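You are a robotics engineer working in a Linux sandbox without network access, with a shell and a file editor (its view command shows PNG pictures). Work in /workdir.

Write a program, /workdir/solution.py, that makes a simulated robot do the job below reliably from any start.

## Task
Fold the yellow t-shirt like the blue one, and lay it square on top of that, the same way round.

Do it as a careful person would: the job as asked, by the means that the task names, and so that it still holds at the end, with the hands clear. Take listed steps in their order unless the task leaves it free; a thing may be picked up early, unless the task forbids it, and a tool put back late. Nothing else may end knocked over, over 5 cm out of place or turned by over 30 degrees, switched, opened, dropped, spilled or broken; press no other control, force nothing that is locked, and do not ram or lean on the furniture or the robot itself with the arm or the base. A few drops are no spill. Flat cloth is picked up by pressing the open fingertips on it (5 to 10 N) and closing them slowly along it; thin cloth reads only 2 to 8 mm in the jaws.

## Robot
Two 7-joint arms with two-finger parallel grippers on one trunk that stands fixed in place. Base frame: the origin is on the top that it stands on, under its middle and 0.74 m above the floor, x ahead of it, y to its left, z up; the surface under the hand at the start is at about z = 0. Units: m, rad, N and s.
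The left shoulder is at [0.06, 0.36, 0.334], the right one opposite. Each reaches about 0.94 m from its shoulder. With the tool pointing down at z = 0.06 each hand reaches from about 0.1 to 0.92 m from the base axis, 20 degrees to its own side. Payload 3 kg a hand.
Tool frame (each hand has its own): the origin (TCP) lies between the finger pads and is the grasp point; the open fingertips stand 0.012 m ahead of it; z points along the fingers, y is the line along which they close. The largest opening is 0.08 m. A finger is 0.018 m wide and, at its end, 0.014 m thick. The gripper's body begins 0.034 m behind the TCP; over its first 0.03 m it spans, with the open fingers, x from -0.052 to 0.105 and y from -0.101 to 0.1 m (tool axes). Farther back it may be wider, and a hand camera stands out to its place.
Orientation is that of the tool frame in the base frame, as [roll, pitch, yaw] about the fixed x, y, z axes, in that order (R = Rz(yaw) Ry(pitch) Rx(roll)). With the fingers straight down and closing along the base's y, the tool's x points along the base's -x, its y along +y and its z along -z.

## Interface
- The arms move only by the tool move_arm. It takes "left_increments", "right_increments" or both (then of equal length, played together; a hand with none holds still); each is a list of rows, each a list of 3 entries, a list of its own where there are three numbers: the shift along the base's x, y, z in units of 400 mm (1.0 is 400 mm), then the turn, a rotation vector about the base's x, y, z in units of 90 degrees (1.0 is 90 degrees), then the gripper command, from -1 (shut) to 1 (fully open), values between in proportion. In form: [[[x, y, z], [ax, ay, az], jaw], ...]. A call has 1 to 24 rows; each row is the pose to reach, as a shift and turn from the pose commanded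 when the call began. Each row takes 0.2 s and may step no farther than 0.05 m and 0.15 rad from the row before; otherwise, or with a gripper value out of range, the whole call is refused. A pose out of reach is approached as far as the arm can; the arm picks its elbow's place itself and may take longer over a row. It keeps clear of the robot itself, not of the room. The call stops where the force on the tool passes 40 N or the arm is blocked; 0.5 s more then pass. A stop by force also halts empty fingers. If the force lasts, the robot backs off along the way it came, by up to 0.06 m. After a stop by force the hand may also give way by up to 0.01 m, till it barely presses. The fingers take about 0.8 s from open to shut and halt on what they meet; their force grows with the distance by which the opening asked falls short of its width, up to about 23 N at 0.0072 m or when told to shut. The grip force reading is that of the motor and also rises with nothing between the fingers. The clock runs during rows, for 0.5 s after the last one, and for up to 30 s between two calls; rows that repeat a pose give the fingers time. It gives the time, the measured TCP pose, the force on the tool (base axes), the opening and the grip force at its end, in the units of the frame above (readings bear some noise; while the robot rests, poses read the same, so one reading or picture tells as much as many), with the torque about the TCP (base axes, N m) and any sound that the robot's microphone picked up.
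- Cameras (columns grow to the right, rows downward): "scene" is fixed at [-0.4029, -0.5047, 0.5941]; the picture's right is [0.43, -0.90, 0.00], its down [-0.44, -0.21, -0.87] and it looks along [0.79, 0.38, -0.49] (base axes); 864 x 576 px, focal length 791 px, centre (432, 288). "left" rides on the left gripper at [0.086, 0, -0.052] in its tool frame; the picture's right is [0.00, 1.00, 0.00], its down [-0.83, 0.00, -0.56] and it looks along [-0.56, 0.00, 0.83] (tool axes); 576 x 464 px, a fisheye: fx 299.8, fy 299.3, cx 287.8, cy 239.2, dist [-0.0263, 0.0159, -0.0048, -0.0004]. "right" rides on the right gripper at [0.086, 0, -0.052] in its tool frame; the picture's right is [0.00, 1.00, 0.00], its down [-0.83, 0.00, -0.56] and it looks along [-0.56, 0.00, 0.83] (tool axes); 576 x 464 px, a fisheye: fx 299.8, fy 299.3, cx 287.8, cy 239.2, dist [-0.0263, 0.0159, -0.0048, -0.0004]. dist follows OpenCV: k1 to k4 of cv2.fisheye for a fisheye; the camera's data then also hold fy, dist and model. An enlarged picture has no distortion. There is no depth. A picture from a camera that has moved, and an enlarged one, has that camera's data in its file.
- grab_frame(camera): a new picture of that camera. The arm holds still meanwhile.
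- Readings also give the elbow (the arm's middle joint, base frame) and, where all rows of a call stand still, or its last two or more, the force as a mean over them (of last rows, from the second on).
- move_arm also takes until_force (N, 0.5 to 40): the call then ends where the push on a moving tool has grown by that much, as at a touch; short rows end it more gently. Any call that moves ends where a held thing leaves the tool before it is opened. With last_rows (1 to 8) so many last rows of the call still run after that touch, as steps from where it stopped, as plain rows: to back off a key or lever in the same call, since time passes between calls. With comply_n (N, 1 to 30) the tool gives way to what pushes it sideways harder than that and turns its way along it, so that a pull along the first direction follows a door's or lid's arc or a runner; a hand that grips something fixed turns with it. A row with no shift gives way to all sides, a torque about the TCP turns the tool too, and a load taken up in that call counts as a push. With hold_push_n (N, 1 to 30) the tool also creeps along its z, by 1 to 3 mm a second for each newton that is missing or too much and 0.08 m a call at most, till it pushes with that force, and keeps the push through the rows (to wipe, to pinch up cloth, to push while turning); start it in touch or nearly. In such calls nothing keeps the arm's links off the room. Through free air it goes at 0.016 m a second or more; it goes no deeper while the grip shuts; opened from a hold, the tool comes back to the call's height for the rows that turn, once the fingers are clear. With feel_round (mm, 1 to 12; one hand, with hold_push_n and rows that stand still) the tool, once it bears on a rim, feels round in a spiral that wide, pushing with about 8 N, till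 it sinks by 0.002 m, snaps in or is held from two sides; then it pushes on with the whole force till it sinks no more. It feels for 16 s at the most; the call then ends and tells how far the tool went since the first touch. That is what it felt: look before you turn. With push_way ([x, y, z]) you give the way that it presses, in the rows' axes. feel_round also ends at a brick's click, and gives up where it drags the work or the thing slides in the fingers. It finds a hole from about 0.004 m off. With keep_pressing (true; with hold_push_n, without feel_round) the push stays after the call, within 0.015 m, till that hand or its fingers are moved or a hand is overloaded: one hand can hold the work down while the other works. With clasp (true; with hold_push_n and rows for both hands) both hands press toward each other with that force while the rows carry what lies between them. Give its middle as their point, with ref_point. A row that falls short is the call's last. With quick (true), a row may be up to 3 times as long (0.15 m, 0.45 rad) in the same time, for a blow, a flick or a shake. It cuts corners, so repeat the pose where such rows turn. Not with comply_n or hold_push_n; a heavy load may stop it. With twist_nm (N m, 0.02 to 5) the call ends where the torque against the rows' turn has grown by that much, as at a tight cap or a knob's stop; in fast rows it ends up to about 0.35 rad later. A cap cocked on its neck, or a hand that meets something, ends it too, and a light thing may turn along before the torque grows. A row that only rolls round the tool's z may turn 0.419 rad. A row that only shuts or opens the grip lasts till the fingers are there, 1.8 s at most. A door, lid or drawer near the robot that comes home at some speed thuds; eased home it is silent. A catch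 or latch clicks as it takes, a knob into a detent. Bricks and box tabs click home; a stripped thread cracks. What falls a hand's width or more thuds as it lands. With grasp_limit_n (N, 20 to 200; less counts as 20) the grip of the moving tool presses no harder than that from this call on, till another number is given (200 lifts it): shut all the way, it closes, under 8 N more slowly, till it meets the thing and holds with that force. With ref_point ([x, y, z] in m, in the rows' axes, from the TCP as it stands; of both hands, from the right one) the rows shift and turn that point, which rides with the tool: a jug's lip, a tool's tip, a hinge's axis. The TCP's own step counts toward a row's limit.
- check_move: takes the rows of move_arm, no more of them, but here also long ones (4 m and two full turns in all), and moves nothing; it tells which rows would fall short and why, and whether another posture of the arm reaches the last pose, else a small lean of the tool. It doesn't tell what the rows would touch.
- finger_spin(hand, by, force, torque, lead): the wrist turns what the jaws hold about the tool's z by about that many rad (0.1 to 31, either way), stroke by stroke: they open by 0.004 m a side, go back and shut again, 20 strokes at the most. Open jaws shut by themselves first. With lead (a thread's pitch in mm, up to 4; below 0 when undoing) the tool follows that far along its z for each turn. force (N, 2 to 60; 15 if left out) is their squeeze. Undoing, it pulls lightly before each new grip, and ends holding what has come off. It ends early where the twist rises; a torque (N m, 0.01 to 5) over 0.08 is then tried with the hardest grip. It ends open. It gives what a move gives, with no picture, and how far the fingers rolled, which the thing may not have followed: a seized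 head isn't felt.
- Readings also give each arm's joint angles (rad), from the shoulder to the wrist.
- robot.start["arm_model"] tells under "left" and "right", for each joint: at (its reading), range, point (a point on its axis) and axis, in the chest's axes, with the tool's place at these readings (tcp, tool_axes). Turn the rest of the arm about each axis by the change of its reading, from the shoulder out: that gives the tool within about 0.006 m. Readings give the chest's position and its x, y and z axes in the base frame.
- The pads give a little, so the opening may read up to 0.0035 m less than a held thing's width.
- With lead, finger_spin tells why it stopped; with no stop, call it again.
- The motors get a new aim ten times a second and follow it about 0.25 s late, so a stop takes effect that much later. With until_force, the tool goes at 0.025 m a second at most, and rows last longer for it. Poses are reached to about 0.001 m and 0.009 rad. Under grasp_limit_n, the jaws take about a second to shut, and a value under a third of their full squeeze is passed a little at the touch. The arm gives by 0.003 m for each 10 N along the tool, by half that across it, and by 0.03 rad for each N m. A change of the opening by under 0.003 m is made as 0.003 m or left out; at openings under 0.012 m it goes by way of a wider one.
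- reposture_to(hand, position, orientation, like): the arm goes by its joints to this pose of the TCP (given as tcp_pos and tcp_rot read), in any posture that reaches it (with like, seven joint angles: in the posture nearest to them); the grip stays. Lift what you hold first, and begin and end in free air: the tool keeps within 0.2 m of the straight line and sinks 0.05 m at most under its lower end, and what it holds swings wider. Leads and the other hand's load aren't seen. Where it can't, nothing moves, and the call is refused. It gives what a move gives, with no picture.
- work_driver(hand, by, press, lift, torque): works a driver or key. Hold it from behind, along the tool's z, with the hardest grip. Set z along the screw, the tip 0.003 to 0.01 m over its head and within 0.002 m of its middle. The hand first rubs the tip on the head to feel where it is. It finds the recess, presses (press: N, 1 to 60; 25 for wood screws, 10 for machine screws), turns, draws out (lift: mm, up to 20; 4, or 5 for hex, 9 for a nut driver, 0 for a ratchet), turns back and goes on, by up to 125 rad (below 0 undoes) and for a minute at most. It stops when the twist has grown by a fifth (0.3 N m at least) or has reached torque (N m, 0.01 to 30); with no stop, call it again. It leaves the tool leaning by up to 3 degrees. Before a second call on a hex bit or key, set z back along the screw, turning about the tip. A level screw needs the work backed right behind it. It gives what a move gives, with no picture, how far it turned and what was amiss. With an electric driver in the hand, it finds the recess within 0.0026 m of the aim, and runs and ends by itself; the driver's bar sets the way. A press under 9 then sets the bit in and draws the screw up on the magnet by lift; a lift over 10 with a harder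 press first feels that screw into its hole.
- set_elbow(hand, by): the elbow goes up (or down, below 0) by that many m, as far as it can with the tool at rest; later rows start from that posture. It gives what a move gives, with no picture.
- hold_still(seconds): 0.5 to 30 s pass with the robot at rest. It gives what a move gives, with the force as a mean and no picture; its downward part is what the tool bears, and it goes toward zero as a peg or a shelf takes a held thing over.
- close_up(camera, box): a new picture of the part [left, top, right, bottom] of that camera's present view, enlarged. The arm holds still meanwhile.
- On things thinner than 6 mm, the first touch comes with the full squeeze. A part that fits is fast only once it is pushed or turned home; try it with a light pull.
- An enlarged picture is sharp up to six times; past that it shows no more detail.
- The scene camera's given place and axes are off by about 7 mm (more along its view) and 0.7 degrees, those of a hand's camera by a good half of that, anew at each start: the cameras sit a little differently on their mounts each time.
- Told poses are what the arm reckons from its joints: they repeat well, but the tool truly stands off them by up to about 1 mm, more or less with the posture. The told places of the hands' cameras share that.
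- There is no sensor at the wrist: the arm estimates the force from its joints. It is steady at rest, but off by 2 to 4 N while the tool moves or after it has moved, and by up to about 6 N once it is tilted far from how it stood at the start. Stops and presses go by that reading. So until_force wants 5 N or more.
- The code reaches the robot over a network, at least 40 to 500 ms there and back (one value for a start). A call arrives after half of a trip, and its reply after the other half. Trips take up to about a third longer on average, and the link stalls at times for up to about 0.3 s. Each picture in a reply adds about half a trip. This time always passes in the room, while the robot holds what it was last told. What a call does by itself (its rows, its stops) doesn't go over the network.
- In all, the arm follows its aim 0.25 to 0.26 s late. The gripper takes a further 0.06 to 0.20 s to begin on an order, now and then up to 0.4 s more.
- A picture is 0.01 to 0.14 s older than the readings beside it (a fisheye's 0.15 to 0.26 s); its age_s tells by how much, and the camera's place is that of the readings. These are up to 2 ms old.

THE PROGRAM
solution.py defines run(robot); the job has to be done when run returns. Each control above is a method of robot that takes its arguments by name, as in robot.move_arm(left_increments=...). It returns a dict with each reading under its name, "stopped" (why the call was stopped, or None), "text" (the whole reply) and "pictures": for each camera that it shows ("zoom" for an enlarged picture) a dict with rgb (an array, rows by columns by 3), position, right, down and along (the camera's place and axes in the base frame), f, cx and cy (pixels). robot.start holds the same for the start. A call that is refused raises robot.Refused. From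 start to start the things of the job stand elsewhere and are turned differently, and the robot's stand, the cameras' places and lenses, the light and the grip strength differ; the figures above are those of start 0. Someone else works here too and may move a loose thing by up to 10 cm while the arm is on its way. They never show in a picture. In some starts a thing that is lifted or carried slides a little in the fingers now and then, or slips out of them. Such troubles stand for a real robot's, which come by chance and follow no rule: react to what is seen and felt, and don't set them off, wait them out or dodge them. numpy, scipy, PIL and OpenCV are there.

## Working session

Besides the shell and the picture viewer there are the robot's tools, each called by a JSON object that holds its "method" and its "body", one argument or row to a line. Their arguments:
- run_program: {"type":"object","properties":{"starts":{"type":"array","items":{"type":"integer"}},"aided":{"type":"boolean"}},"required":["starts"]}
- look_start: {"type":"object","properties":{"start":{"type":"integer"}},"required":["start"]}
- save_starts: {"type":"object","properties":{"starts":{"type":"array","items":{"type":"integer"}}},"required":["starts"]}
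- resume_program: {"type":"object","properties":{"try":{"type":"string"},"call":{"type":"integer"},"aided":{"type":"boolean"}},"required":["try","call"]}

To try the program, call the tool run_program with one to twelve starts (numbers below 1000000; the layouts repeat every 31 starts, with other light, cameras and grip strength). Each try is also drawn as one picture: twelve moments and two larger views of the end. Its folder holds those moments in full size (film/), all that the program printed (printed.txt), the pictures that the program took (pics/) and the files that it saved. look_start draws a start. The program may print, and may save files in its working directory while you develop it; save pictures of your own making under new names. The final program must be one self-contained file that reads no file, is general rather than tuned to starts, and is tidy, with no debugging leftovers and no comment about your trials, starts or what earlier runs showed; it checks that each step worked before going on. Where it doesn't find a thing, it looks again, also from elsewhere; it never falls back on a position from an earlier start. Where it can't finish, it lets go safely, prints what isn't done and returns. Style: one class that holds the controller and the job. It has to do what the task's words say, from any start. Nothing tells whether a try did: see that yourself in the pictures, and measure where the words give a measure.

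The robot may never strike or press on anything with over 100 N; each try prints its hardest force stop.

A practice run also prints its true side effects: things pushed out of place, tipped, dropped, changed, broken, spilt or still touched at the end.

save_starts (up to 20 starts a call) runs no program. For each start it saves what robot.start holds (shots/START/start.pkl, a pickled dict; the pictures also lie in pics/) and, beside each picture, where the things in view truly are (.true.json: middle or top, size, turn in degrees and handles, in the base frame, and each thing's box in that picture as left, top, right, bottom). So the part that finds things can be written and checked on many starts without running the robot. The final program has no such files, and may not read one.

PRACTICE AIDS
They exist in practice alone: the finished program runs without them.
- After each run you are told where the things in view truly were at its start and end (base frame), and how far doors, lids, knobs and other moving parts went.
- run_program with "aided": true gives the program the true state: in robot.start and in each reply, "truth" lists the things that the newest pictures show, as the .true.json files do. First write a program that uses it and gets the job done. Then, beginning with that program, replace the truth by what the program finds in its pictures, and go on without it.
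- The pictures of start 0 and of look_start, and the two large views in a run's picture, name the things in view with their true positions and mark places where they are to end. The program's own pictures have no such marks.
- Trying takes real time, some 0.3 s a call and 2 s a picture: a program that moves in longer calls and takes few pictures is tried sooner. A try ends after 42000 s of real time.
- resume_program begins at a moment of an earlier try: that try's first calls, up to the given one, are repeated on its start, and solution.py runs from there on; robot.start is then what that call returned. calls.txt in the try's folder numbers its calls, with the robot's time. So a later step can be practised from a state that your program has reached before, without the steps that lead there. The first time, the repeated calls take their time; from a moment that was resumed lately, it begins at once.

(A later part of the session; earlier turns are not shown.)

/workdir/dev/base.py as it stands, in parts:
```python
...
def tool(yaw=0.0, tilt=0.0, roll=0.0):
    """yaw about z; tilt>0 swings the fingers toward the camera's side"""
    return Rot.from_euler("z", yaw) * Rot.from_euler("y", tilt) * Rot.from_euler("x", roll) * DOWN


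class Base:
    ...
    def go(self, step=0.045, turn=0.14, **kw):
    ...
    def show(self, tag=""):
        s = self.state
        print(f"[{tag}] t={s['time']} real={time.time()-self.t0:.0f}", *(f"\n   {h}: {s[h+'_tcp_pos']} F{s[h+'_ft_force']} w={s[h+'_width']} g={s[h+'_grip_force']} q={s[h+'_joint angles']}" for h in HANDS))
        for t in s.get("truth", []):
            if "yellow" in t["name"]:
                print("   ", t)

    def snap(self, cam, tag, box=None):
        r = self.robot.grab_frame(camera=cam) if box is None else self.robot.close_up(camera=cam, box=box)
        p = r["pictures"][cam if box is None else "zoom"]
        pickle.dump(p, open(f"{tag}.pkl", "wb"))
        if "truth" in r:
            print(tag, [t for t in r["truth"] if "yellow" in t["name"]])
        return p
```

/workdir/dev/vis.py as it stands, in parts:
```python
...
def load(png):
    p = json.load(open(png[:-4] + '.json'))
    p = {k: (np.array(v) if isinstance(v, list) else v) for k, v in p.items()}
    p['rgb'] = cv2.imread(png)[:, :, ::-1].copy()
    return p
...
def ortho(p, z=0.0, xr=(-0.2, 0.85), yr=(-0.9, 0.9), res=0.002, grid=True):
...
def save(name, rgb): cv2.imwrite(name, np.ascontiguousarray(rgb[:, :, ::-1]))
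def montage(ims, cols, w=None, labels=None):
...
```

{"method": "run_program", "body": {
  "starts": [12,13,14,15,16,17,18,19,20,21]
}}

```text
start 12: the program ran to its end; ended at 3 s after 3 calls; force stops 0; side effects: none; picture: runs/006_start12/film.png
truly, at the start (base frame, m): yellow t-shirt middle [0.18, -0.157, 0.022], its own corners (two of the hem, then the upper outer ends) [[0.124, -0.16, 0.003], [0.186, -0.153, 0.002], [0.188, -0.227, 0.001], [0.181, -0.034, 0.002]], the middle of its top edge [0.235, -0.141, 0.002], 22% lying open; folded blue t-shirt middle [0.317, -0.504, 0.031], turned -59.0 degrees; folded white t-shirt middle [0.323, -0.499, 0.01], turned -62.0 degrees
truly, at the end (base frame, m): yellow t-shirt middle [0.18, -0.157, 0.022], its own corners (two of the hem, then the upper outer ends) [[0.124, -0.16, 0.003], [0.186, -0.153, 0.002], [0.188, -0.227, 0.001], [0.181, -0.034, 0.002]], the middle of its top edge [0.235, -0.141, 0.002], 22% lying open

start 13: the program ran to its end; ended at 3 s after 3 calls; force stops 0; side effects: none; picture: runs/006_start13/film.png
truly, at the start (base frame, m): yellow t-shirt middle [0.222, 0.056, 0.022], its own corners (two of the hem, then the upper outer ends) [[0.185, 0.015, 0.003], [0.223, 0.063, 0.002], [0.277, 0.013, 0.001], [0.135, 0.143, 0.001]], the middle of its top edge [0.249, 0.107, 0.002], 22% lying open; wooden peg middle [0.516, 0.54, 0.012], turned -87.0 degrees; wooden peg middle [0.54, 0.54, 0.012], turned 88.0 degrees; peg tin middle [0.54, 0.54, 0.018], turned -90.0 degrees; wooden peg middle [0.563, 0.54, 0.012], turned -92.0 degrees; folded blue t-shirt middle [0.301, -0.221, 0.031], turned -98.0 degrees; folded white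 t-shirt middle [0.311, -0.224, 0.01], turned -101.0 degrees
truly, at the end (base frame, m): yellow t-shirt middle [0.222, 0.056, 0.022], its own corners (two of the hem, then the upper outer ends) [[0.185, 0.015, 0.003], [0.223, 0.063, 0.002], [0.277, 0.013, 0.001], [0.135, 0.143, 0.001]], the middle of its top edge [0.249, 0.107, 0.002], 22% lying open

start 14: the program ran to its end; ended at 4 s after 3 calls; force stops 0; side effects: none; picture: runs/006_start14/film.png
truly, at the start (base frame, m): yellow t-shirt middle [0.194, 0.1, 0.022], its own corners (two of the hem, then the upper outer ends) [[0.144, 0.076, 0.003], [0.198, 0.106, 0.002], [0.228, 0.039, 0.001], [0.148, 0.214, 0.002]], the middle of its top edge [0.239, 0.136, 0.002], 22% lying open; wooden peg middle [0.516, 0.64, 0.012], turned -87.0 degrees; wooden peg middle [0.54, 0.64, 0.012], turned 88.0 degrees; peg tin middle [0.54, 0.64, 0.018], turned -90.0 degrees; wooden peg middle [0.563, 0.64, 0.012], turned -92.0 degrees
truly, at the end (base frame, m): yellow t-shirt middle [0.194, 0.1, 0.022], its own corners (two of the hem, then the upper outer ends) [[0.144, 0.076, 0.003], [0.198, 0.106, 0.002], [0.228, 0.039, 0.001], [0.148, 0.214, 0.002]], the middle of its top edge [0.239, 0.136, 0.002], 22% lying open

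start 15: the program ran to its end; ended at 4 s after 3 calls; force stops 0; side effects: none; picture: runs/006_start15/film.png
truly, at the start (base frame, m): yellow t-shirt middle [0.256, -0.048, 0.022], its own corners (two of the hem, then the upper outer ends) [[0.302, -0.018, 0.003], [0.253, -0.054, 0.002], [0.214, 0.008, 0.001], [0.316, -0.155, 0.002]], the middle of its top edge [0.216, -0.09, 0.002], 22% lying open; folded blue t-shirt middle [0.295, 0.213, 0.031], turned 70.0 degrees; folded white t-shirt middle [0.285, 0.21, 0.01], turned 68.0 degrees
truly, at the end (base frame, m): yellow t-shirt middle [0.256, -0.048, 0.022], its own corners (two of the hem, then the upper outer ends) [[0.302, -0.018, 0.003], [0.253, -0.054, 0.002], [0.214, 0.008, 0.001], [0.316, -0.155, 0.002]], the middle of its top edge [0.216, -0.09, 0.002], 22% lying open

start 16: the program ran to its end; ended at 4 s after 3 calls; force stops 0; side effects: none; picture: runs/006_start16/film.png
truly, at the start (base frame, m): yellow t-shirt middle [0.239, -0.121, 0.022], its own corners (two of the hem, then the upper outer ends) [[0.293, -0.107, 0.003], [0.234, -0.126, 0.002], [0.218, -0.054, 0.001], [0.261, -0.242, 0.002]], the middle of its top edge [0.188, -0.147, 0.002], 22% lying open; folded blue t-shirt middle [0.318, 0.323, 0.031], turned 90.0 degrees; folded white t-shirt middle [0.308, 0.321, 0.01], turned 87.0 degrees
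truly, at the end (base frame, m): yellow t-shirt middle [0.239, -0.121, 0.022], its own corners (two of the hem, then the upper outer ends) [[0.293, -0.107, 0.003], [0.234, -0.126, 0.002], [0.218, -0.054, 0.001], [0.261, -0.242, 0.002]], the middle of its top edge [0.188, -0.147, 0.002], 22% lying open

start 17: the program ran to its end; ended at 4 s after 3 calls; force stops 0; side effects: none; picture: runs/006_start17/film.png
truly, at the start (base frame, m): yellow t-shirt middle [0.283, -0.086, 0.022], its own corners (two of the hem, then the upper outer ends) [[0.33, -0.056, 0.003], [0.28, -0.092, 0.002], [0.242, -0.029, 0.001], [0.342, -0.194, 0.002]], the middle of its top edge [0.242, -0.127, 0.002], 22% lying open; folded blue t-shirt middle [0.31, 0.314, 0.031], turned 100.0 degrees; folded white t-shirt middle [0.3, 0.302, 0.01], turned 98.0 degrees
truly, at the end (base frame, m): yellow t-shirt middle [0.283, -0.086, 0.022], its own corners (two of the hem, then the upper outer ends) [[0.33, -0.056, 0.003], [0.28, -0.092, 0.002], [0.242, -0.029, 0.001], [0.342, -0.194, 0.002]], the middle of its top edge [0.242, -0.127, 0.002], 22% lying open

start 18: the program ran to its end; ended at 5 s after 3 calls; force stops 0; side effects: none; picture: runs/006_start18/film.png
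truly, at the start (base frame, m): yellow t-shirt middle [0.277, -0.188, 0.022], its own corners (two of the hem, then the upper outer ends) [[0.332, -0.188, 0.003], [0.271, -0.192, 0.002], [0.272, -0.118, 0.001], [0.269, -0.311, 0.002]], the middle of its top edge [0.22, -0.201, 0.002], 22% lying open
truly, at the end (base frame, m): yellow t-shirt middle [0.277, -0.188, 0.022], its own corners (two of the hem, then the upper outer ends) [[0.332, -0.188, 0.003], [0.271, -0.192, 0.002], [0.272, -0.118, 0.001], [0.269, -0.311, 0.002]], the middle of its top edge [0.22, -0.201, 0.002], 22% lying open

start 19: the program ran to its end; ended at 3 s after 3 calls; force stops 0; side effects: none; picture: runs/006_start19/film.png
truly, at the start (base frame, m): yellow t-shirt middle [0.187, 0.121, 0.022], its own corners (two of the hem, then the upper outer ends) [[0.133, 0.111, 0.003], [0.193, 0.125, 0.002], [0.204, 0.053, 0.001], [0.173, 0.243, 0.002]], the middle of its top edge [0.24, 0.143, 0.002], 22% lying open; wooden peg middle [0.466, 0.69, 0.012], turned -87.0 degrees; wooden peg middle [0.49, 0.69, 0.012], turned 88.0 degrees; peg tin middle [0.49, 0.69, 0.018], turned -90.0 degrees; wooden peg middle [0.513, 0.69, 0.012], turned -92.0 degrees
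truly, at the end (base frame, m): yellow t-shirt middle [0.187, 0.121, 0.022], its own corners (two of the hem, then the upper outer ends) [[0.133, 0.111, 0.003], [0.193, 0.125, 0.002], [0.204, 0.053, 0.001], [0.173, 0.243, 0.002]], the middle of its top edge [0.24, 0.143, 0.002], 22% lying open

start 20: the program ran to its end; ended at 4 s after 3 calls; force stops 0; side effects: none; picture: runs/006_start20/film.png
truly, at the start (base frame, m): yellow t-shirt middle [0.177, -0.062, 0.022], its own corners (two of the hem, then the upper outer ends) [[0.139, -0.102, 0.003], [0.179, -0.055, 0.002], [0.231, -0.107, 0.001], [0.094, 0.029, 0.002]], the middle of its top edge [0.207, -0.012, 0.002], 21% lying open; folded blue t-shirt middle [0.255, -0.501, 0.031], turned -73.0 degrees; folded white t-shirt middle [0.264, -0.49, 0.01], turned -76.0 degrees
truly, at the end (base frame, m): yellow t-shirt middle [0.177, -0.062, 0.022], its own corners (two of the hem, then the upper outer ends) [[0.139, -0.102, 0.003], [0.179, -0.055, 0.002], [0.231, -0.107, 0.001], [0.094, 0.029, 0.002]], the middle of its top edge [0.207, -0.012, 0.002], 21% lying open

start 21: the program ran to its end; ended at 4 s after 3 calls; force stops 0; side effects: none; picture: runs/006_start21/film.png
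truly, at the start (base frame, m): yellow t-shirt middle [0.23, -0.145, 0.022], its own corners (two of the hem, then the upper outer ends) [[0.278, -0.117, 0.003], [0.227, -0.151, 0.002], [0.191, -0.087, 0.001], [0.285, -0.255, 0.002]], the middle of its top edge [0.188, -0.184, 0.002], 22% lying open
truly, at the end (base frame, m): yellow t-shirt middle [0.23, -0.145, 0.022], its own corners (two of the hem, then the upper outer ends) [[0.278, -0.117, 0.003], [0.227, -0.151, 0.002], [0.191, -0.087, 0.001], [0.285, -0.255, 0.002]], the middle of its top edge [0.188, -0.184, 0.002], 22% lying open
```

{"method": "run_program", "body": {
  "starts": [22,23,24,25,26,27,28,29,30]
}}

```text
start 22: the program ran to its end; ended at 3 s after 3 calls; force stops 0; side effects: none; picture: runs/007_start22/film.png
truly, at the start (base frame, m): yellow t-shirt middle [0.263, -0.119, 0.022], its own corners (two of the hem, then the upper outer ends) [[0.316, -0.102, 0.003], [0.258, -0.124, 0.002], [0.239, -0.053, 0.001], [0.291, -0.238, 0.002]], the middle of its top edge [0.212, -0.147, 0.002], 22% lying open; folded blue t-shirt middle [0.276, 0.227, 0.031], turned 84.0 degrees
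truly, at the end (base frame, m): yellow t-shirt middle [0.263, -0.119, 0.022], its own corners (two of the hem, then the upper outer ends) [[0.316, -0.102, 0.003], [0.258, -0.124, 0.002], [0.239, -0.053, 0.001], [0.291, -0.238, 0.002]], the middle of its top edge [0.212, -0.147, 0.002], 22% lying open

start 23: the program ran to its end; ended at 4 s after 3 calls; force stops 0; side effects: none; picture: runs/007_start23/film.png
truly, at the start (base frame, m): yellow t-shirt middle [0.287, -0.172, 0.022], its own corners (two of the hem, then the upper outer ends) [[0.342, -0.163, 0.003], [0.282, -0.176, 0.002], [0.272, -0.103, 0.001], [0.298, -0.294, 0.002]], the middle of its top edge [0.233, -0.193, 0.002], 22% lying open
truly, at the end (base frame, m): yellow t-shirt middle [0.287, -0.172, 0.022], its own corners (two of the hem, then the upper outer ends) [[0.342, -0.163, 0.003], [0.282, -0.176, 0.002], [0.272, -0.103, 0.001], [0.298, -0.294, 0.002]], the middle of its top edge [0.233, -0.193, 0.002], 22% lying open

start 24: the program ran to its end; ended at 3 s after 3 calls; force stops 0; side effects: none; picture: runs/007_start24/film.png
truly, at the start (base frame, m): yellow t-shirt middle [0.208, -0.097, 0.022], its own corners (two of the hem, then the upper outer ends) [[0.245, -0.056, 0.003], [0.207, -0.104, 0.002], [0.153, -0.054, 0.001], [0.295, -0.185, 0.002]], the middle of its top edge [0.181, -0.148, 0.002], 21% lying open
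truly, at the end (base frame, m): yellow t-shirt middle [0.208, -0.097, 0.022], its own corners (two of the hem, then the upper outer ends) [[0.245, -0.056, 0.003], [0.207, -0.104, 0.002], [0.153, -0.054, 0.001], [0.295, -0.185, 0.002]], the middle of its top edge [0.181, -0.148, 0.002], 21% lying open

start 25: the program ran to its end; ended at 4 s after 3 calls; force stops 0; side effects: none; picture: runs/007_start25/film.png
truly, at the start (base frame, m): yellow t-shirt middle [0.257, -0.19, 0.022], its own corners (two of the hem, then the upper outer ends) [[0.31, -0.172, 0.003], [0.253, -0.195, 0.002], [0.232, -0.124, 0.001], [0.288, -0.309, 0.002]], the middle of its top edge [0.208, -0.219, 0.002], 22% lying open
truly, at the end (base frame, m): yellow t-shirt middle [0.257, -0.19, 0.022], its own corners (two of the hem, then the upper outer ends) [[0.31, -0.172, 0.003], [0.253, -0.195, 0.002], [0.232, -0.124, 0.001], [0.288, -0.309, 0.002]], the middle of its top edge [0.208, -0.219, 0.002], 22% lying open

start 26: the program ran to its end; ended at 3 s after 3 calls; force stops 0; side effects: none; picture: runs/007_start26/film.png
truly, at the start (base frame, m): yellow t-shirt middle [0.204, 0.033, 0.022], its own corners (two of the hem, then the upper outer ends) [[0.149, 0.028, 0.003], [0.21, 0.037, 0.002], [0.214, -0.037, 0.001], [0.202, 0.156, 0.002]], the middle of its top edge [0.259, 0.05, 0.002], 22% lying open; folded blue t-shirt middle [0.314, -0.33, 0.031], turned -73.0 degrees; folded white t-shirt middle [0.324, -0.319, 0.01], turned -76.0 degrees; wooden peg middle [0.516, 0.54, 0.012], turned -87.0 degrees; wooden peg middle [0.563, 0.54, 0.012], turned -92.0 degrees; wooden peg middle [0.54, 0.54, 0.012], turned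 88.0 degrees; peg tin middle [0.54, 0.54, 0.018], turned -90.0 degrees
truly, at the end (base frame, m): yellow t-shirt middle [0.204, 0.033, 0.022], its own corners (two of the hem, then the upper outer ends) [[0.149, 0.028, 0.003], [0.21, 0.037, 0.002], [0.214, -0.037, 0.001], [0.202, 0.156, 0.002]], the middle of its top edge [0.259, 0.05, 0.002], 22% lying open

start 27: the program ran to its end; ended at 3 s after 3 calls; force stops 0; side effects: none; picture: runs/007_start27/film.png
truly, at the start (base frame, m): yellow t-shirt middle [0.232, -0.112, 0.022], its own corners (two of the hem, then the upper outer ends) [[0.279, -0.082, 0.003], [0.229, -0.118, 0.002], [0.191, -0.055, 0.001], [0.291, -0.22, 0.002]], the middle of its top edge [0.191, -0.153, 0.002], 22% lying open
truly, at the end (base frame, m): yellow t-shirt middle [0.232, -0.112, 0.022], its own corners (two of the hem, then the upper outer ends) [[0.279, -0.082, 0.003], [0.229, -0.118, 0.002], [0.191, -0.055, 0.001], [0.291, -0.22, 0.002]], the middle of its top edge [0.191, -0.153, 0.002], 22% lying open

start 28: the program ran to its end; ended at 4 s after 3 calls; force stops 0; side effects: none; picture: runs/007_start28/film.png
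truly, at the start (base frame, m): yellow t-shirt middle [0.198, -0.153, 0.022], its own corners (two of the hem, then the upper outer ends) [[0.143, -0.161, 0.003], [0.203, -0.149, 0.002], [0.212, -0.222, 0.001], [0.188, -0.031, 0.002]], the middle of its top edge [0.252, -0.133, 0.002], 22% lying open; folded blue t-shirt middle [0.287, -0.544, 0.031], turned -105.0 degrees; folded white t-shirt middle [0.296, -0.544, 0.01], turned -107.0 degrees
truly, at the end (base frame, m): yellow t-shirt middle [0.198, -0.153, 0.022], its own corners (two of the hem, then the upper outer ends) [[0.143, -0.161, 0.003], [0.203, -0.149, 0.002], [0.212, -0.222, 0.001], [0.188, -0.031, 0.002]], the middle of its top edge [0.252, -0.133, 0.002], 22% lying open

start 29: the program ran to its end; ended at 4 s after 3 calls; force stops 0; side effects: none; picture: runs/007_start29/film.png
truly, at the start (base frame, m): yellow t-shirt middle [0.227, -0.143, 0.022], its own corners (two of the hem, then the upper outer ends) [[0.281, -0.128, 0.003], [0.222, -0.148, 0.002], [0.205, -0.076, 0.001], [0.25, -0.263, 0.002]], the middle of its top edge [0.176, -0.169, 0.002], 22% lying open; folded blue t-shirt middle [0.227, 0.073, 0.031], turned 58.0 degrees
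truly, at the end (base frame, m): yellow t-shirt middle [0.227, -0.143, 0.022], its own corners (two of the hem, then the upper outer ends) [[0.281, -0.128, 0.003], [0.222, -0.148, 0.002], [0.205, -0.076, 0.001], [0.25, -0.263, 0.002]], the middle of its top edge [0.176, -0.169, 0.002], 22% lying open

start 30: the program ran to its end; ended at 4 s after 3 calls; force stops 0; side effects: none; picture: runs/007_start30/film.png
truly, at the start (base frame, m): yellow t-shirt middle [0.255, -0.028, 0.022], its own corners (two of the hem, then the upper outer ends) [[0.31, -0.016, 0.003], [0.25, -0.032, 0.002], [0.237, 0.04, 0.001], [0.274, -0.149, 0.002]], the middle of its top edge [0.203, -0.052, 0.002], 22% lying open; folded blue t-shirt middle [0.35, 0.296, 0.031], turned 100.0 degrees; folded white t-shirt middle [0.339, 0.284, 0.01], turned 98.0 degrees
truly, at the end (base frame, m): yellow t-shirt middle [0.255, -0.028, 0.022], its own corners (two of the hem, then the upper outer ends) [[0.31, -0.016, 0.003], [0.25, -0.032, 0.002], [0.237, 0.04, 0.001], [0.274, -0.149, 0.002]], the middle of its top edge [0.203, -0.052, 0.002], 22% lying open
```

```bash
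cd /workdir; python3 -c "
import sys; sys.path.insert(0,'dev')
from vis import *
ims=[]
for s in range(31):
    d=glob.glob(f'runs/00[567]_start{s}/pics/')[0]
    L=ortho(load(sorted(glob.glob(d+'*_left.png'))[-1]),xr=(-0.15,0.7),res=0.004); R=ortho(load(sorted(glob.glob(d+'*_right.png'))[-1]),xr=(-0.15,0.7),res=0.004)
    L[:,225:]=R[:,225:]
    ims.append(L)
save('tmp/a.png',montage(ims,4,labels=[str(i) for i in range(31)]))
"
```

```text
(no output)
```

View /workdir/tmp/a.png

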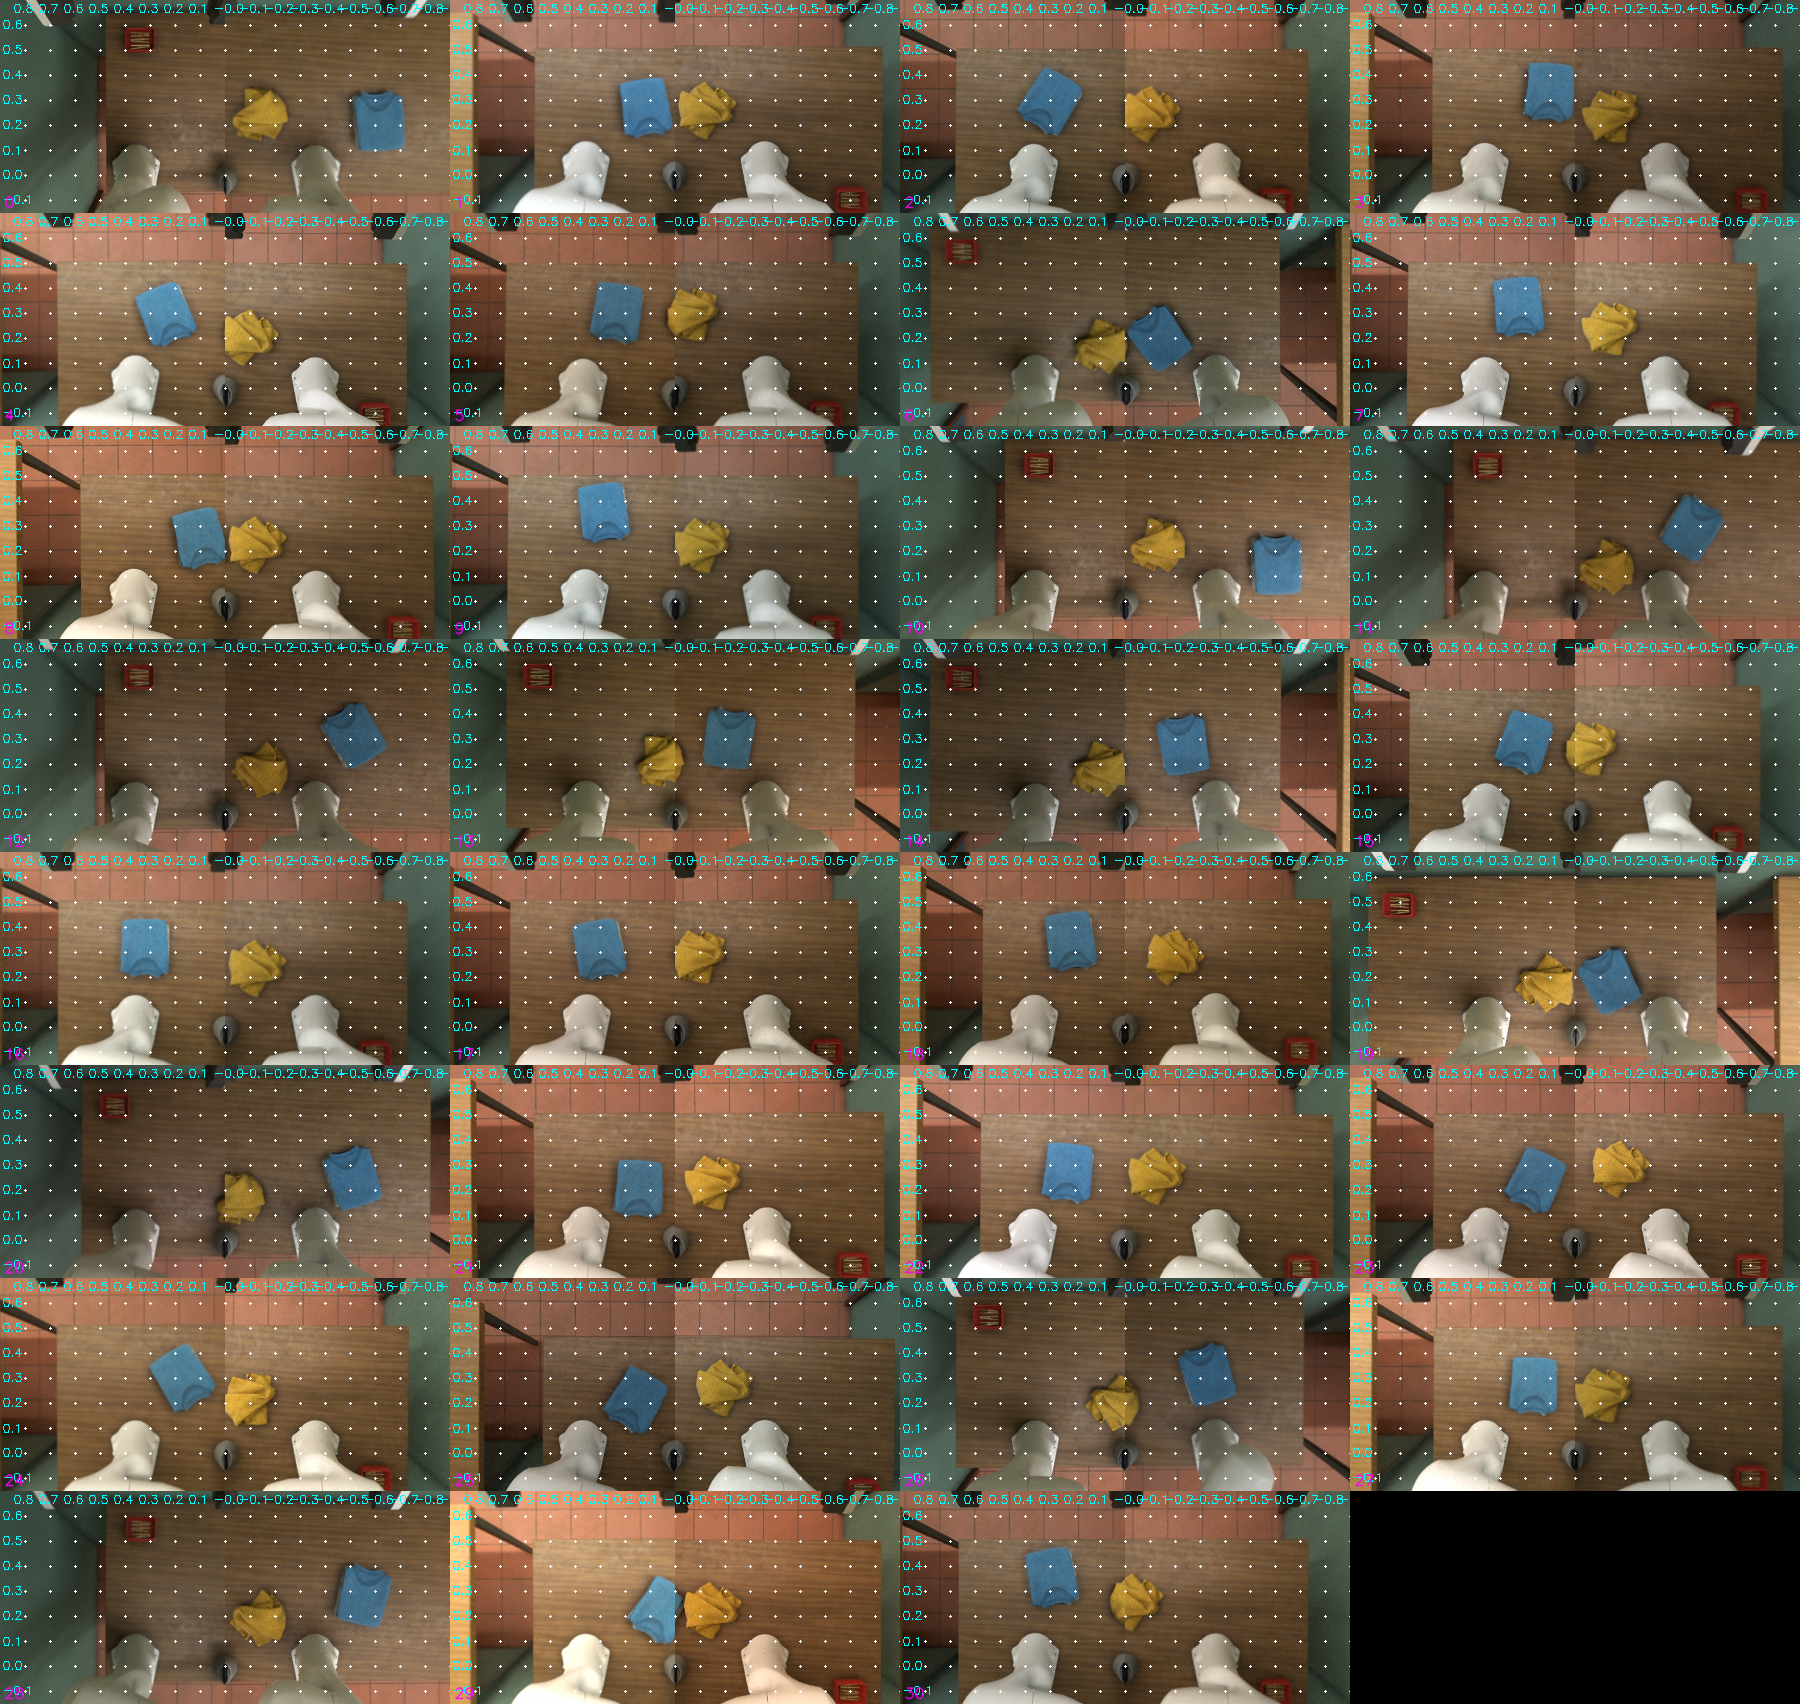

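```bash
cd /workdir; cat > dev/e3.py <<'EOF'

def run(robot):
    b = Base(robot)
    T = {t['name']: t for t in robot.start['truth']}
    c = np.array(T['yellow t-shirt']['centre'])
    b.go(left=([0.35, 0.35, 0.4], tool(0, 0)), right=([0.275, -0.235, 0.1], tool(0, 0)))
    b.show('over')
    r = b.go(right=([0.275, -0.235, 0.0], None), until_force=6, step=0.01)
    b.show('touch')
    r = b.go(right=[(None, None, j) for j in (0.6, 0.2, -0.2, -0.6, -1, -1, -1)])
    b.show('shut')
    b.snap('right', 'shut')
    b.go(right=([0.275, -0.235, 0.25], None))
    b.show('lift')
    b.snap('scene', 's1')
    b.go(right=([0.33, -0.2, 0.55], None), left=([0.33, 0.3, 0.35], tool(-np.pi/2, -0.9)))
    b.show('lift2')
    b.snap('scene', 's2'); b.snap('left', 'l2')
    robot.hold_still(seconds=2)
    b.show('held')
    b.snap('scene', 's3'); b.snap('left', 'l3')
EOF
cat dev/base.py dev/e3.py > solution.py
```

```text
(no output)
```

{"method": "run_program", "body": {
  "starts": [7],
  "aided": true
}}

```text
start 7: the program ran to its end; ended at 26 s after 12 calls; force stops 0; side effects: sh tee is still touched; picture: runs/008_start7/film.png
truly, at the start (base frame, m): yellow t-shirt middle [0.241, -0.138, 0.022], its own corners (two of the hem, then the upper outer ends) [[0.287, -0.107, 0.003], [0.238, -0.145, 0.002], [0.198, -0.082, 0.001], [0.303, -0.245, 0.002]], the middle of its top edge [0.201, -0.18, 0.002], 22% lying open; folded blue t-shirt middle [0.33, 0.235, 0.031], turned 95.0 degrees; folded white t-shirt middle [0.318, 0.228, 0.01], turned 93.0 degrees
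truly, at the end (base frame, m): yellow t-shirt middle [0.242, -0.159, 0.029], its own corners (two of the hem, then the upper outer ends) [[0.29, -0.116, 0.002], [0.237, -0.153, 0.002], [0.2, -0.083, 0.001], [0.292, -0.275, 0.001]], the middle of its top edge [0.199, -0.188, 0.003], 22% lying open; folded blue t-shirt middle [0.33, 0.235, 0.031], turned 95.0 degrees; folded white t-shirt middle [0.318, 0.228, 0.01], turned 93.0 degrees
ight: [0.2781, -0.2381, 0.0849] F[-0.6, 2.2, 1.5] w=0.0062 g=11.3 q=[-0.553, -0.951, 1.607, 3.032, 1.539, 0.988, -0.379]
    {'name': 'yellow t-shirt', 'centre': [0.242, -0.159, 0.029], 'corners': [[0.356, -0.159, 0.013], [0.201, -0.062, 0.002], [0.139, -0.193, 0.017], [0.304, -0.277, 0.005]], 'top_z': 0.103, 'own_corners': [[0.29, -0.116, 0.002], [0.237, -0.153, 0.002], [0.2, -0.083, 0.001], [0.292, -0.275, 0.001]], 'lies_open': 0.22, 'neck': [0.199, -0.188, 0.003]}
s2 [{'name': 'yellow t-shirt', 'centre': [0.242, -0.159, 0.029], 'corners': [[0.356, -0.159, 0.013], [0.201, -0.062, 0.002], [0.139, -0.192, 0.017], [0.304, -0.277, 0.005]], 'top_z': 0.103, 'own_corners': [[0.29, -0.116, 0.002], [0.237, -0.153, 0.002], [0.2, -0.083, 0.001], [0.292, -0.275, 0.001]], 'lies_open': 0.22, 'neck': [0.199, -0.188, 0.003]}]
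l2 [{'name': 'yellow t-shirt', 'centre': [0.242, -0.159, 0.029], 'corners': [[0.356, -0.159, 0.013], [0.201, -0.062, 0.002], [0.139, -0.192, 0.017], [0.304, -0.277, 0.005]], 'top_z': 0.103, 'own_corners': [[0.29, -0.116, 0.002], [0.237, -0.153, 0.002], [0.2, -0.083, 0.001], [0.292, -0.275, 0.001]], 'lies_open': 0.22, 'neck': [0.199, -0.188, 0.003]}]
[held] t=22.5 real=173 
   left: [0.3787, 0.309, 0.3824] F[0.3, 2.7, 0.4] w=0.0801 g=0.0 q=[0.264, -0.77, -0.093, 2.625, -0.056, 1.271, 0.194] 
   right: [0.2781, -0.2381, 0.0849] F[-0.6, 2.2, 1.5] w=0.0062 g=11.3 q=[-0.553, -0.951, 1.607, 3.032, 1.539, 0.988, -0.379]
    {'name': 'yellow t-shirt', 'centre': [0.242, -0.159, 0.029], 'corners': [[0.356, -0.159, 0.013], [0.201, -0.062, 0.002], [0.139, -0.193, 0.017], [0.304, -0.277, 0.005]], 'top_z': 0.103, 'own_corners': [[0.29, -0.116, 0.002], [0.237, -0.153, 0.002], [0.2, -0.083, 0.001], [0.292, -0.275, 0.001]], 'lies_open': 0.22, 'neck': [0.199, -0.188, 0.003]}
s3 [{'name': 'yellow t-shirt', 'centre': [0.242, -0.159, 0.029], 'corners': [[0.356, -0.159, 0.013], [0.201, -0.062, 0.002], [0.139, -0.192, 0.017], [0.304, -0.277, 0.005]], 'top_z': 0.103, 'own_corners': [[0.29, -0.116, 0.002], [0.237, -0.153, 0.002], [0.2, -0.083, 0.001], [0.292, -0.275, 0.001]], 'lies_open': 0.22, 'neck': [0.199, -0.188, 0.003]}]
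l3 [{'name': 'yellow t-shirt', 'centre': [0.242, -0.159, 0.029], 'corners': [[0.356, -0.159, 0.013], [0.201, -0.062, 0.002], [0.139, -0.192, 0.017], [0.304, -0.277, 0.005]], 'top_z': 0.103, 'own_corners': [[0.29, -0.116, 0.002], [0.237, -0.153, 0.002], [0.2, -0.083, 0.001], [0.292, -0.275, 0.001]], 'lies_open': 0.22, 'neck': [0.199, -0.188, 0.003]}]
```

```bash
cd /workdir; d=$(ls -d runs/* | tail -1); echo $d; cat $d/printed.txt | cut -c1-420; ls $d/pics; python3 -c "
import sys; sys.path.insert(0,'dev')
from vis import *
save('tmp/a.png',montage(sorted(glob.glob('$d/pics/*.png'))[3:],3,w=600))
"
```

```text
runs/008_start7
stopped: stopped in row 9 (right hand): the arm was blocked (upper arm on something outside); the commanded pose is now the measured one
[over] t=3.8 real=2 
   left: [0.3793, 0.3093, 0.382] F[-0.7, -0.3, 2.7] w=0.0801 g=0.0 q=[0.258, -0.759, -0.084, 2.62, -0.059, 1.276, 0.213] 
   right: [0.3102, -0.2537, 0.1234] F[-0.7, -0.2, 0.5] w=0.0801 g=0.0 q=[-0.609, -1.07, 1.457, 3.0, 1.377, 1.094, -0.435]
    {'name': 'yellow t-shirt', 'centre': [0.241, -0.138, 0.022], 'corners': [[0.347, -0.103, 0.015], [0.222, -0.045, 0.017], [0.141, -0.186, 0.011], [0.314, -0.244, 0.005]], 'top_z': 0.065, 'own_corners': [[0.287, -0.107, 0.003], [0.238, -0.145, 0.002], [0.198, -0.082, 0.001], [0.303, -0.245, 0.002]], 'lies_open': 0.22, 'neck': [0.201, -0.18, 0.002]}
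stopped: stopped in row 12 (right hand): the force on the tool changed by as much as was asked; the commanded pose now lies on the row's line, as far along as the tool got
[touch] t=9.0 real=21 
   left: [0.3793, 0.3092, 0.382] F[-0.6, -0.3, 2.5] w=0.0801 g=0.0 q=[0.258, -0.759, -0.084, 2.62, -0.059, 1.276, 0.213] 
   right: [0.2818, -0.2389, 0.024] F[0.6, -0.2, 4.8] w=0.0798 g=0.1 q=[-0.792, -0.995, 1.972, 2.936, 1.836, 0.93, -0.541]
    {'name': 'yellow t-shirt', 'centre': [0.24, -0.138, 0.02], 'corners': [[0.348, -0.103, 0.014], [0.222, -0.045, 0.016], [0.14, -0.186, 0.01], [0.311, -0.242, 0.007]], 'top_z': 0.065, 'own_corners': [[0.286, -0.107, 0.003], [0.237, -0.144, 0.002], [0.198, -0.082, 0.001], [0.301, -0.243, 0.002]], 'lies_open': 0.22, 'neck': [0.201, -0.18, 0.002]}
[shut] t=17.4 real=108 
   left: [0.3793, 0.3092, 0.382] F[-0.6, -0.3, 2.8] w=0.0801 g=0.1 q=[0.258, -0.759, -0.084, 2.62, -0.059, 1.276, 0.213] 
   right: [0.2819, -0.2386, 0.0239] F[-0.3, 3.1, 4.9] w=0.0067 g=11.8 q=[-0.796, -0.993, 1.97, 2.934, 1.826, 0.932, -0.536]
    {'name': 'yellow t-shirt', 'centre': [0.243, -0.157, 0.02], 'corners': [[0.359, -0.138, 0.013], [0.201, -0.062, 0.003], [0.139, -0.189, 0.01], [0.305, -0.273, 0.007]], 'top_z': 0.064, 'own_corners': [[0.291, -0.116, 0.002], [0.238, -0.153, 0.002], [0.2, -0.083, 0.001], [0.294, -0.273, 0.002]], 'lies_open': 0.23, 'neck': [0.199, -0.189, 0.003]}
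shut [{'name': 'yellow t-shirt', 'centre': [0.243, -0.157, 0.02], 'corners': [[0.359, -0.138, 0.013], [0.201, -0.062, 0.003], [0.139, -0.189, 0.01], [0.305, -0.273, 0.007]], 'top_z': 0.064, 'own_corners': [[0.291, -0.116, 0.002], [0.238, -0.153, 0.002], [0.2, -0.083, 0.001], [0.294, -0.273, 0.002]], 'lies_open': 0.23, 'neck': [0.199, -0.189, 0.003]}]
stopped: stopped in row 3 (right hand): the arm was blocked (upper arm on something outside); the commanded pose is now the measured one
[lift] t=20.3 real=131 
   left: [0.3793, 0.3092, 0.382] F[0.6, -0.6, 1.1] w=0.0801 g=0.0 q=[0.258, -0.759, -0.084, 2.62, -0.059, 1.276, 0.213] 
   right: [0.2787, -0.2372, 0.082] F[-1.1, -1.0, -1.3] w=0.0062 g=11.2 q=[-0.559, -0.935, 1.63, 3.026, 1.546, 0.956, -0.391]
    {'name': 'yellow t-shirt', 'centre': [0.242, -0.158, 0.028], 'corners': [[0.357, -0.156, 0.013], [0.201, -0.062, 0.002], [0.139, -0.192, 0.017], [0.304, -0.277, 0.005]], 'top_z': 0.1, 'own_corners': [[0.29, -0.116, 0.002], [0.237, -0.153, 0.002], [0.2, -0.083, 0.001], [0.292, -0.275, 0.001]], 'lies_open': 0.22, 'neck': [0.199, -0.189, 0.003]}
s1 [{'name': 'yellow t-shirt', 'centre': [0.242, -0.158, 0.028], 'corners': [[0.357, -0.156, 0.013], [0.201, -0.062, 0.002], [0.139, -0.192, 0.017], [0.304, -0.277, 0.005]], 'top_z': 0.1, 'own_corners': [[0.29, -0.116, 0.002], [0.237, -0.153, 0.002], [0.2, -0.083, 0.001], [0.292, -0.275, 0.001]], 'lies_open': 0.22, 'neck': [0.199, -0.189, 0.003]}]
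stopped: stopped in row 1 (right hand): the arm was blocked (upper arm on something outside); the commanded pose is now the measured one
[lift2] t=22.5 real=148 
   left: [0.3787, 0.309, 0.3824] F[0.3, 2.7, 0.4] w=0.0801 g=0.0 q=[0.264, -0.77, -0.093, 2.625, -0.056, 1.271, 0.194] 
   right: [0.2781, -0.2381, 0.0849] F[-0.6, 2.2, 1.5] w=0.0062 g=11.3 q=[-0.553, -0.951, 1.607, 3.032, 1.539, 0.988, -0.379]
    {'name': 'yellow t-shirt', 'centre': [0.242, -0.159, 0.029], 'corners': [[0.356, -0.159, 0.013], [0.201, -0.062, 0.002], [0.139, -0.193, 0.017], [0.304, -0.277, 0.005]], 'top_z': 0.103, 'own_corners': [[0.29, -0.116, 0.002], [0.237, -0.153, 0.002], [0.2, -0.083, 0.001], [0.292, -0.275, 0.001]], 'lies_open': 0.22, 'neck': [0.199, -0.188, 0.003]}
s2 [{'name': 'yellow t-shirt', 'centre': [0.242, -0.159, 0.029], 'corners': [[0.356, -0.159, 0.013], [0.201, -0.062, 0.002], [0.139, -0.192, 0.017], [0.304, -0.277, 0.005]], 'top_z': 0.103, 'own_corners': [[0.29, -0.116, 0.002], [0.237, -0.153, 0.002], [0.2, -0.083, 0.001], [0.292, -0.275, 0.001]], 'lies_open': 0.22, 'neck': [0.199, -0.188, 0.003]}]
l2 [{'name': 'yellow t-shirt', 'centre': [0.242, -0.159, 0.029], 'corners': [[0.356, -0.159, 0.013], [0.201, -0.062, 0.002], [0.139, -0.192, 0.017], [0.304, -0.277, 0.005]], 'top_z': 0.103, 'own_corners': [[0.29, -0.116, 0.002], [0.237, -0.153, 0.002], [0.2, -0.083, 0.001], [0.292, -0.275, 0.001]], 'lies_open': 0.22, 'neck': [0.199, -0.188, 0.003]}]
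[held] t=22.5 real=173 
   left: [0.3787, 0.309, 0.3824] F[0.3, 2.7, 0.4] w=0.0801 g=0.0 q=[0.264, -0.77, -0.093, 2.625, -0.056, 1.271, 0.194] 
   right: [0.2781, -0.2381, 0.0849] F[-0.6, 2.2, 1.5] w=0.0062 g=11.3 q=[-0.553, -0.951, 1.607, 3.032, 1.539, 0.988, -0.379]
    {'name': 'yellow t-shirt', 'centre': [0.242, -0.159, 0.029], 'corners': [[0.356, -0.159, 0.013], [0.201, -0.062, 0.002], [0.139, -0.193, 0.017], [0.304, -0.277, 0.005]], 'top_z': 0.103, 'own_corners': [[0.29, -0.116, 0.002], [0.237, -0.153, 0.002], [0.2, -0.083, 0.001], [0.292, -0.275, 0.001]], 'lies_open': 0.22, 'neck': [0.199, -0.188, 0.003]}
s3 [{'name': 'yellow t-shirt', 'centre': [0.242, -0.159, 0.029], 'corners': [[0.356, -0.159, 0.013], [0.201, -0.062, 0.002], [0.139, -0.192, 0.017], [0.304, -0.277, 0.005]], 'top_z': 0.103, 'own_corners': [[0.29, -0.116, 0.002], [0.237, -0.153, 0.002], [0.2, -0.083, 0.001], [0.292, -0.275, 0.001]], 'lies_open': 0.22, 'neck': [0.199, -0.188, 0.003]}]
l3 [{'name': 'yellow t-shirt', 'centre': [0.242, -0.159, 0.029], 'corners': [[0.356, -0.159, 0.013], [0.201, -0.062, 0.002], [0.139, -0.192, 0.017], [0.304, -0.277, 0.005]], 'top_z': 0.103, 'own_corners': [[0.29, -0.116, 0.002], [0.237, -0.153, 0.002], [0.2, -0.083, 0.001], [0.292, -0.275, 0.001]], 'lies_open': 0.22, 'neck': [0.199, -0.188, 0.003]}]
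000_left.json
000_left.png
000_right.json
000_right.png
000_scene.json
000_scene.png
006_right.json
006_right.png
008_scene.json
008_scene.png
010_scene.json
010_scene.png
011_left.json
011_left.png
013_scene.json
013_scene.png
014_left.json
014_left.png
```

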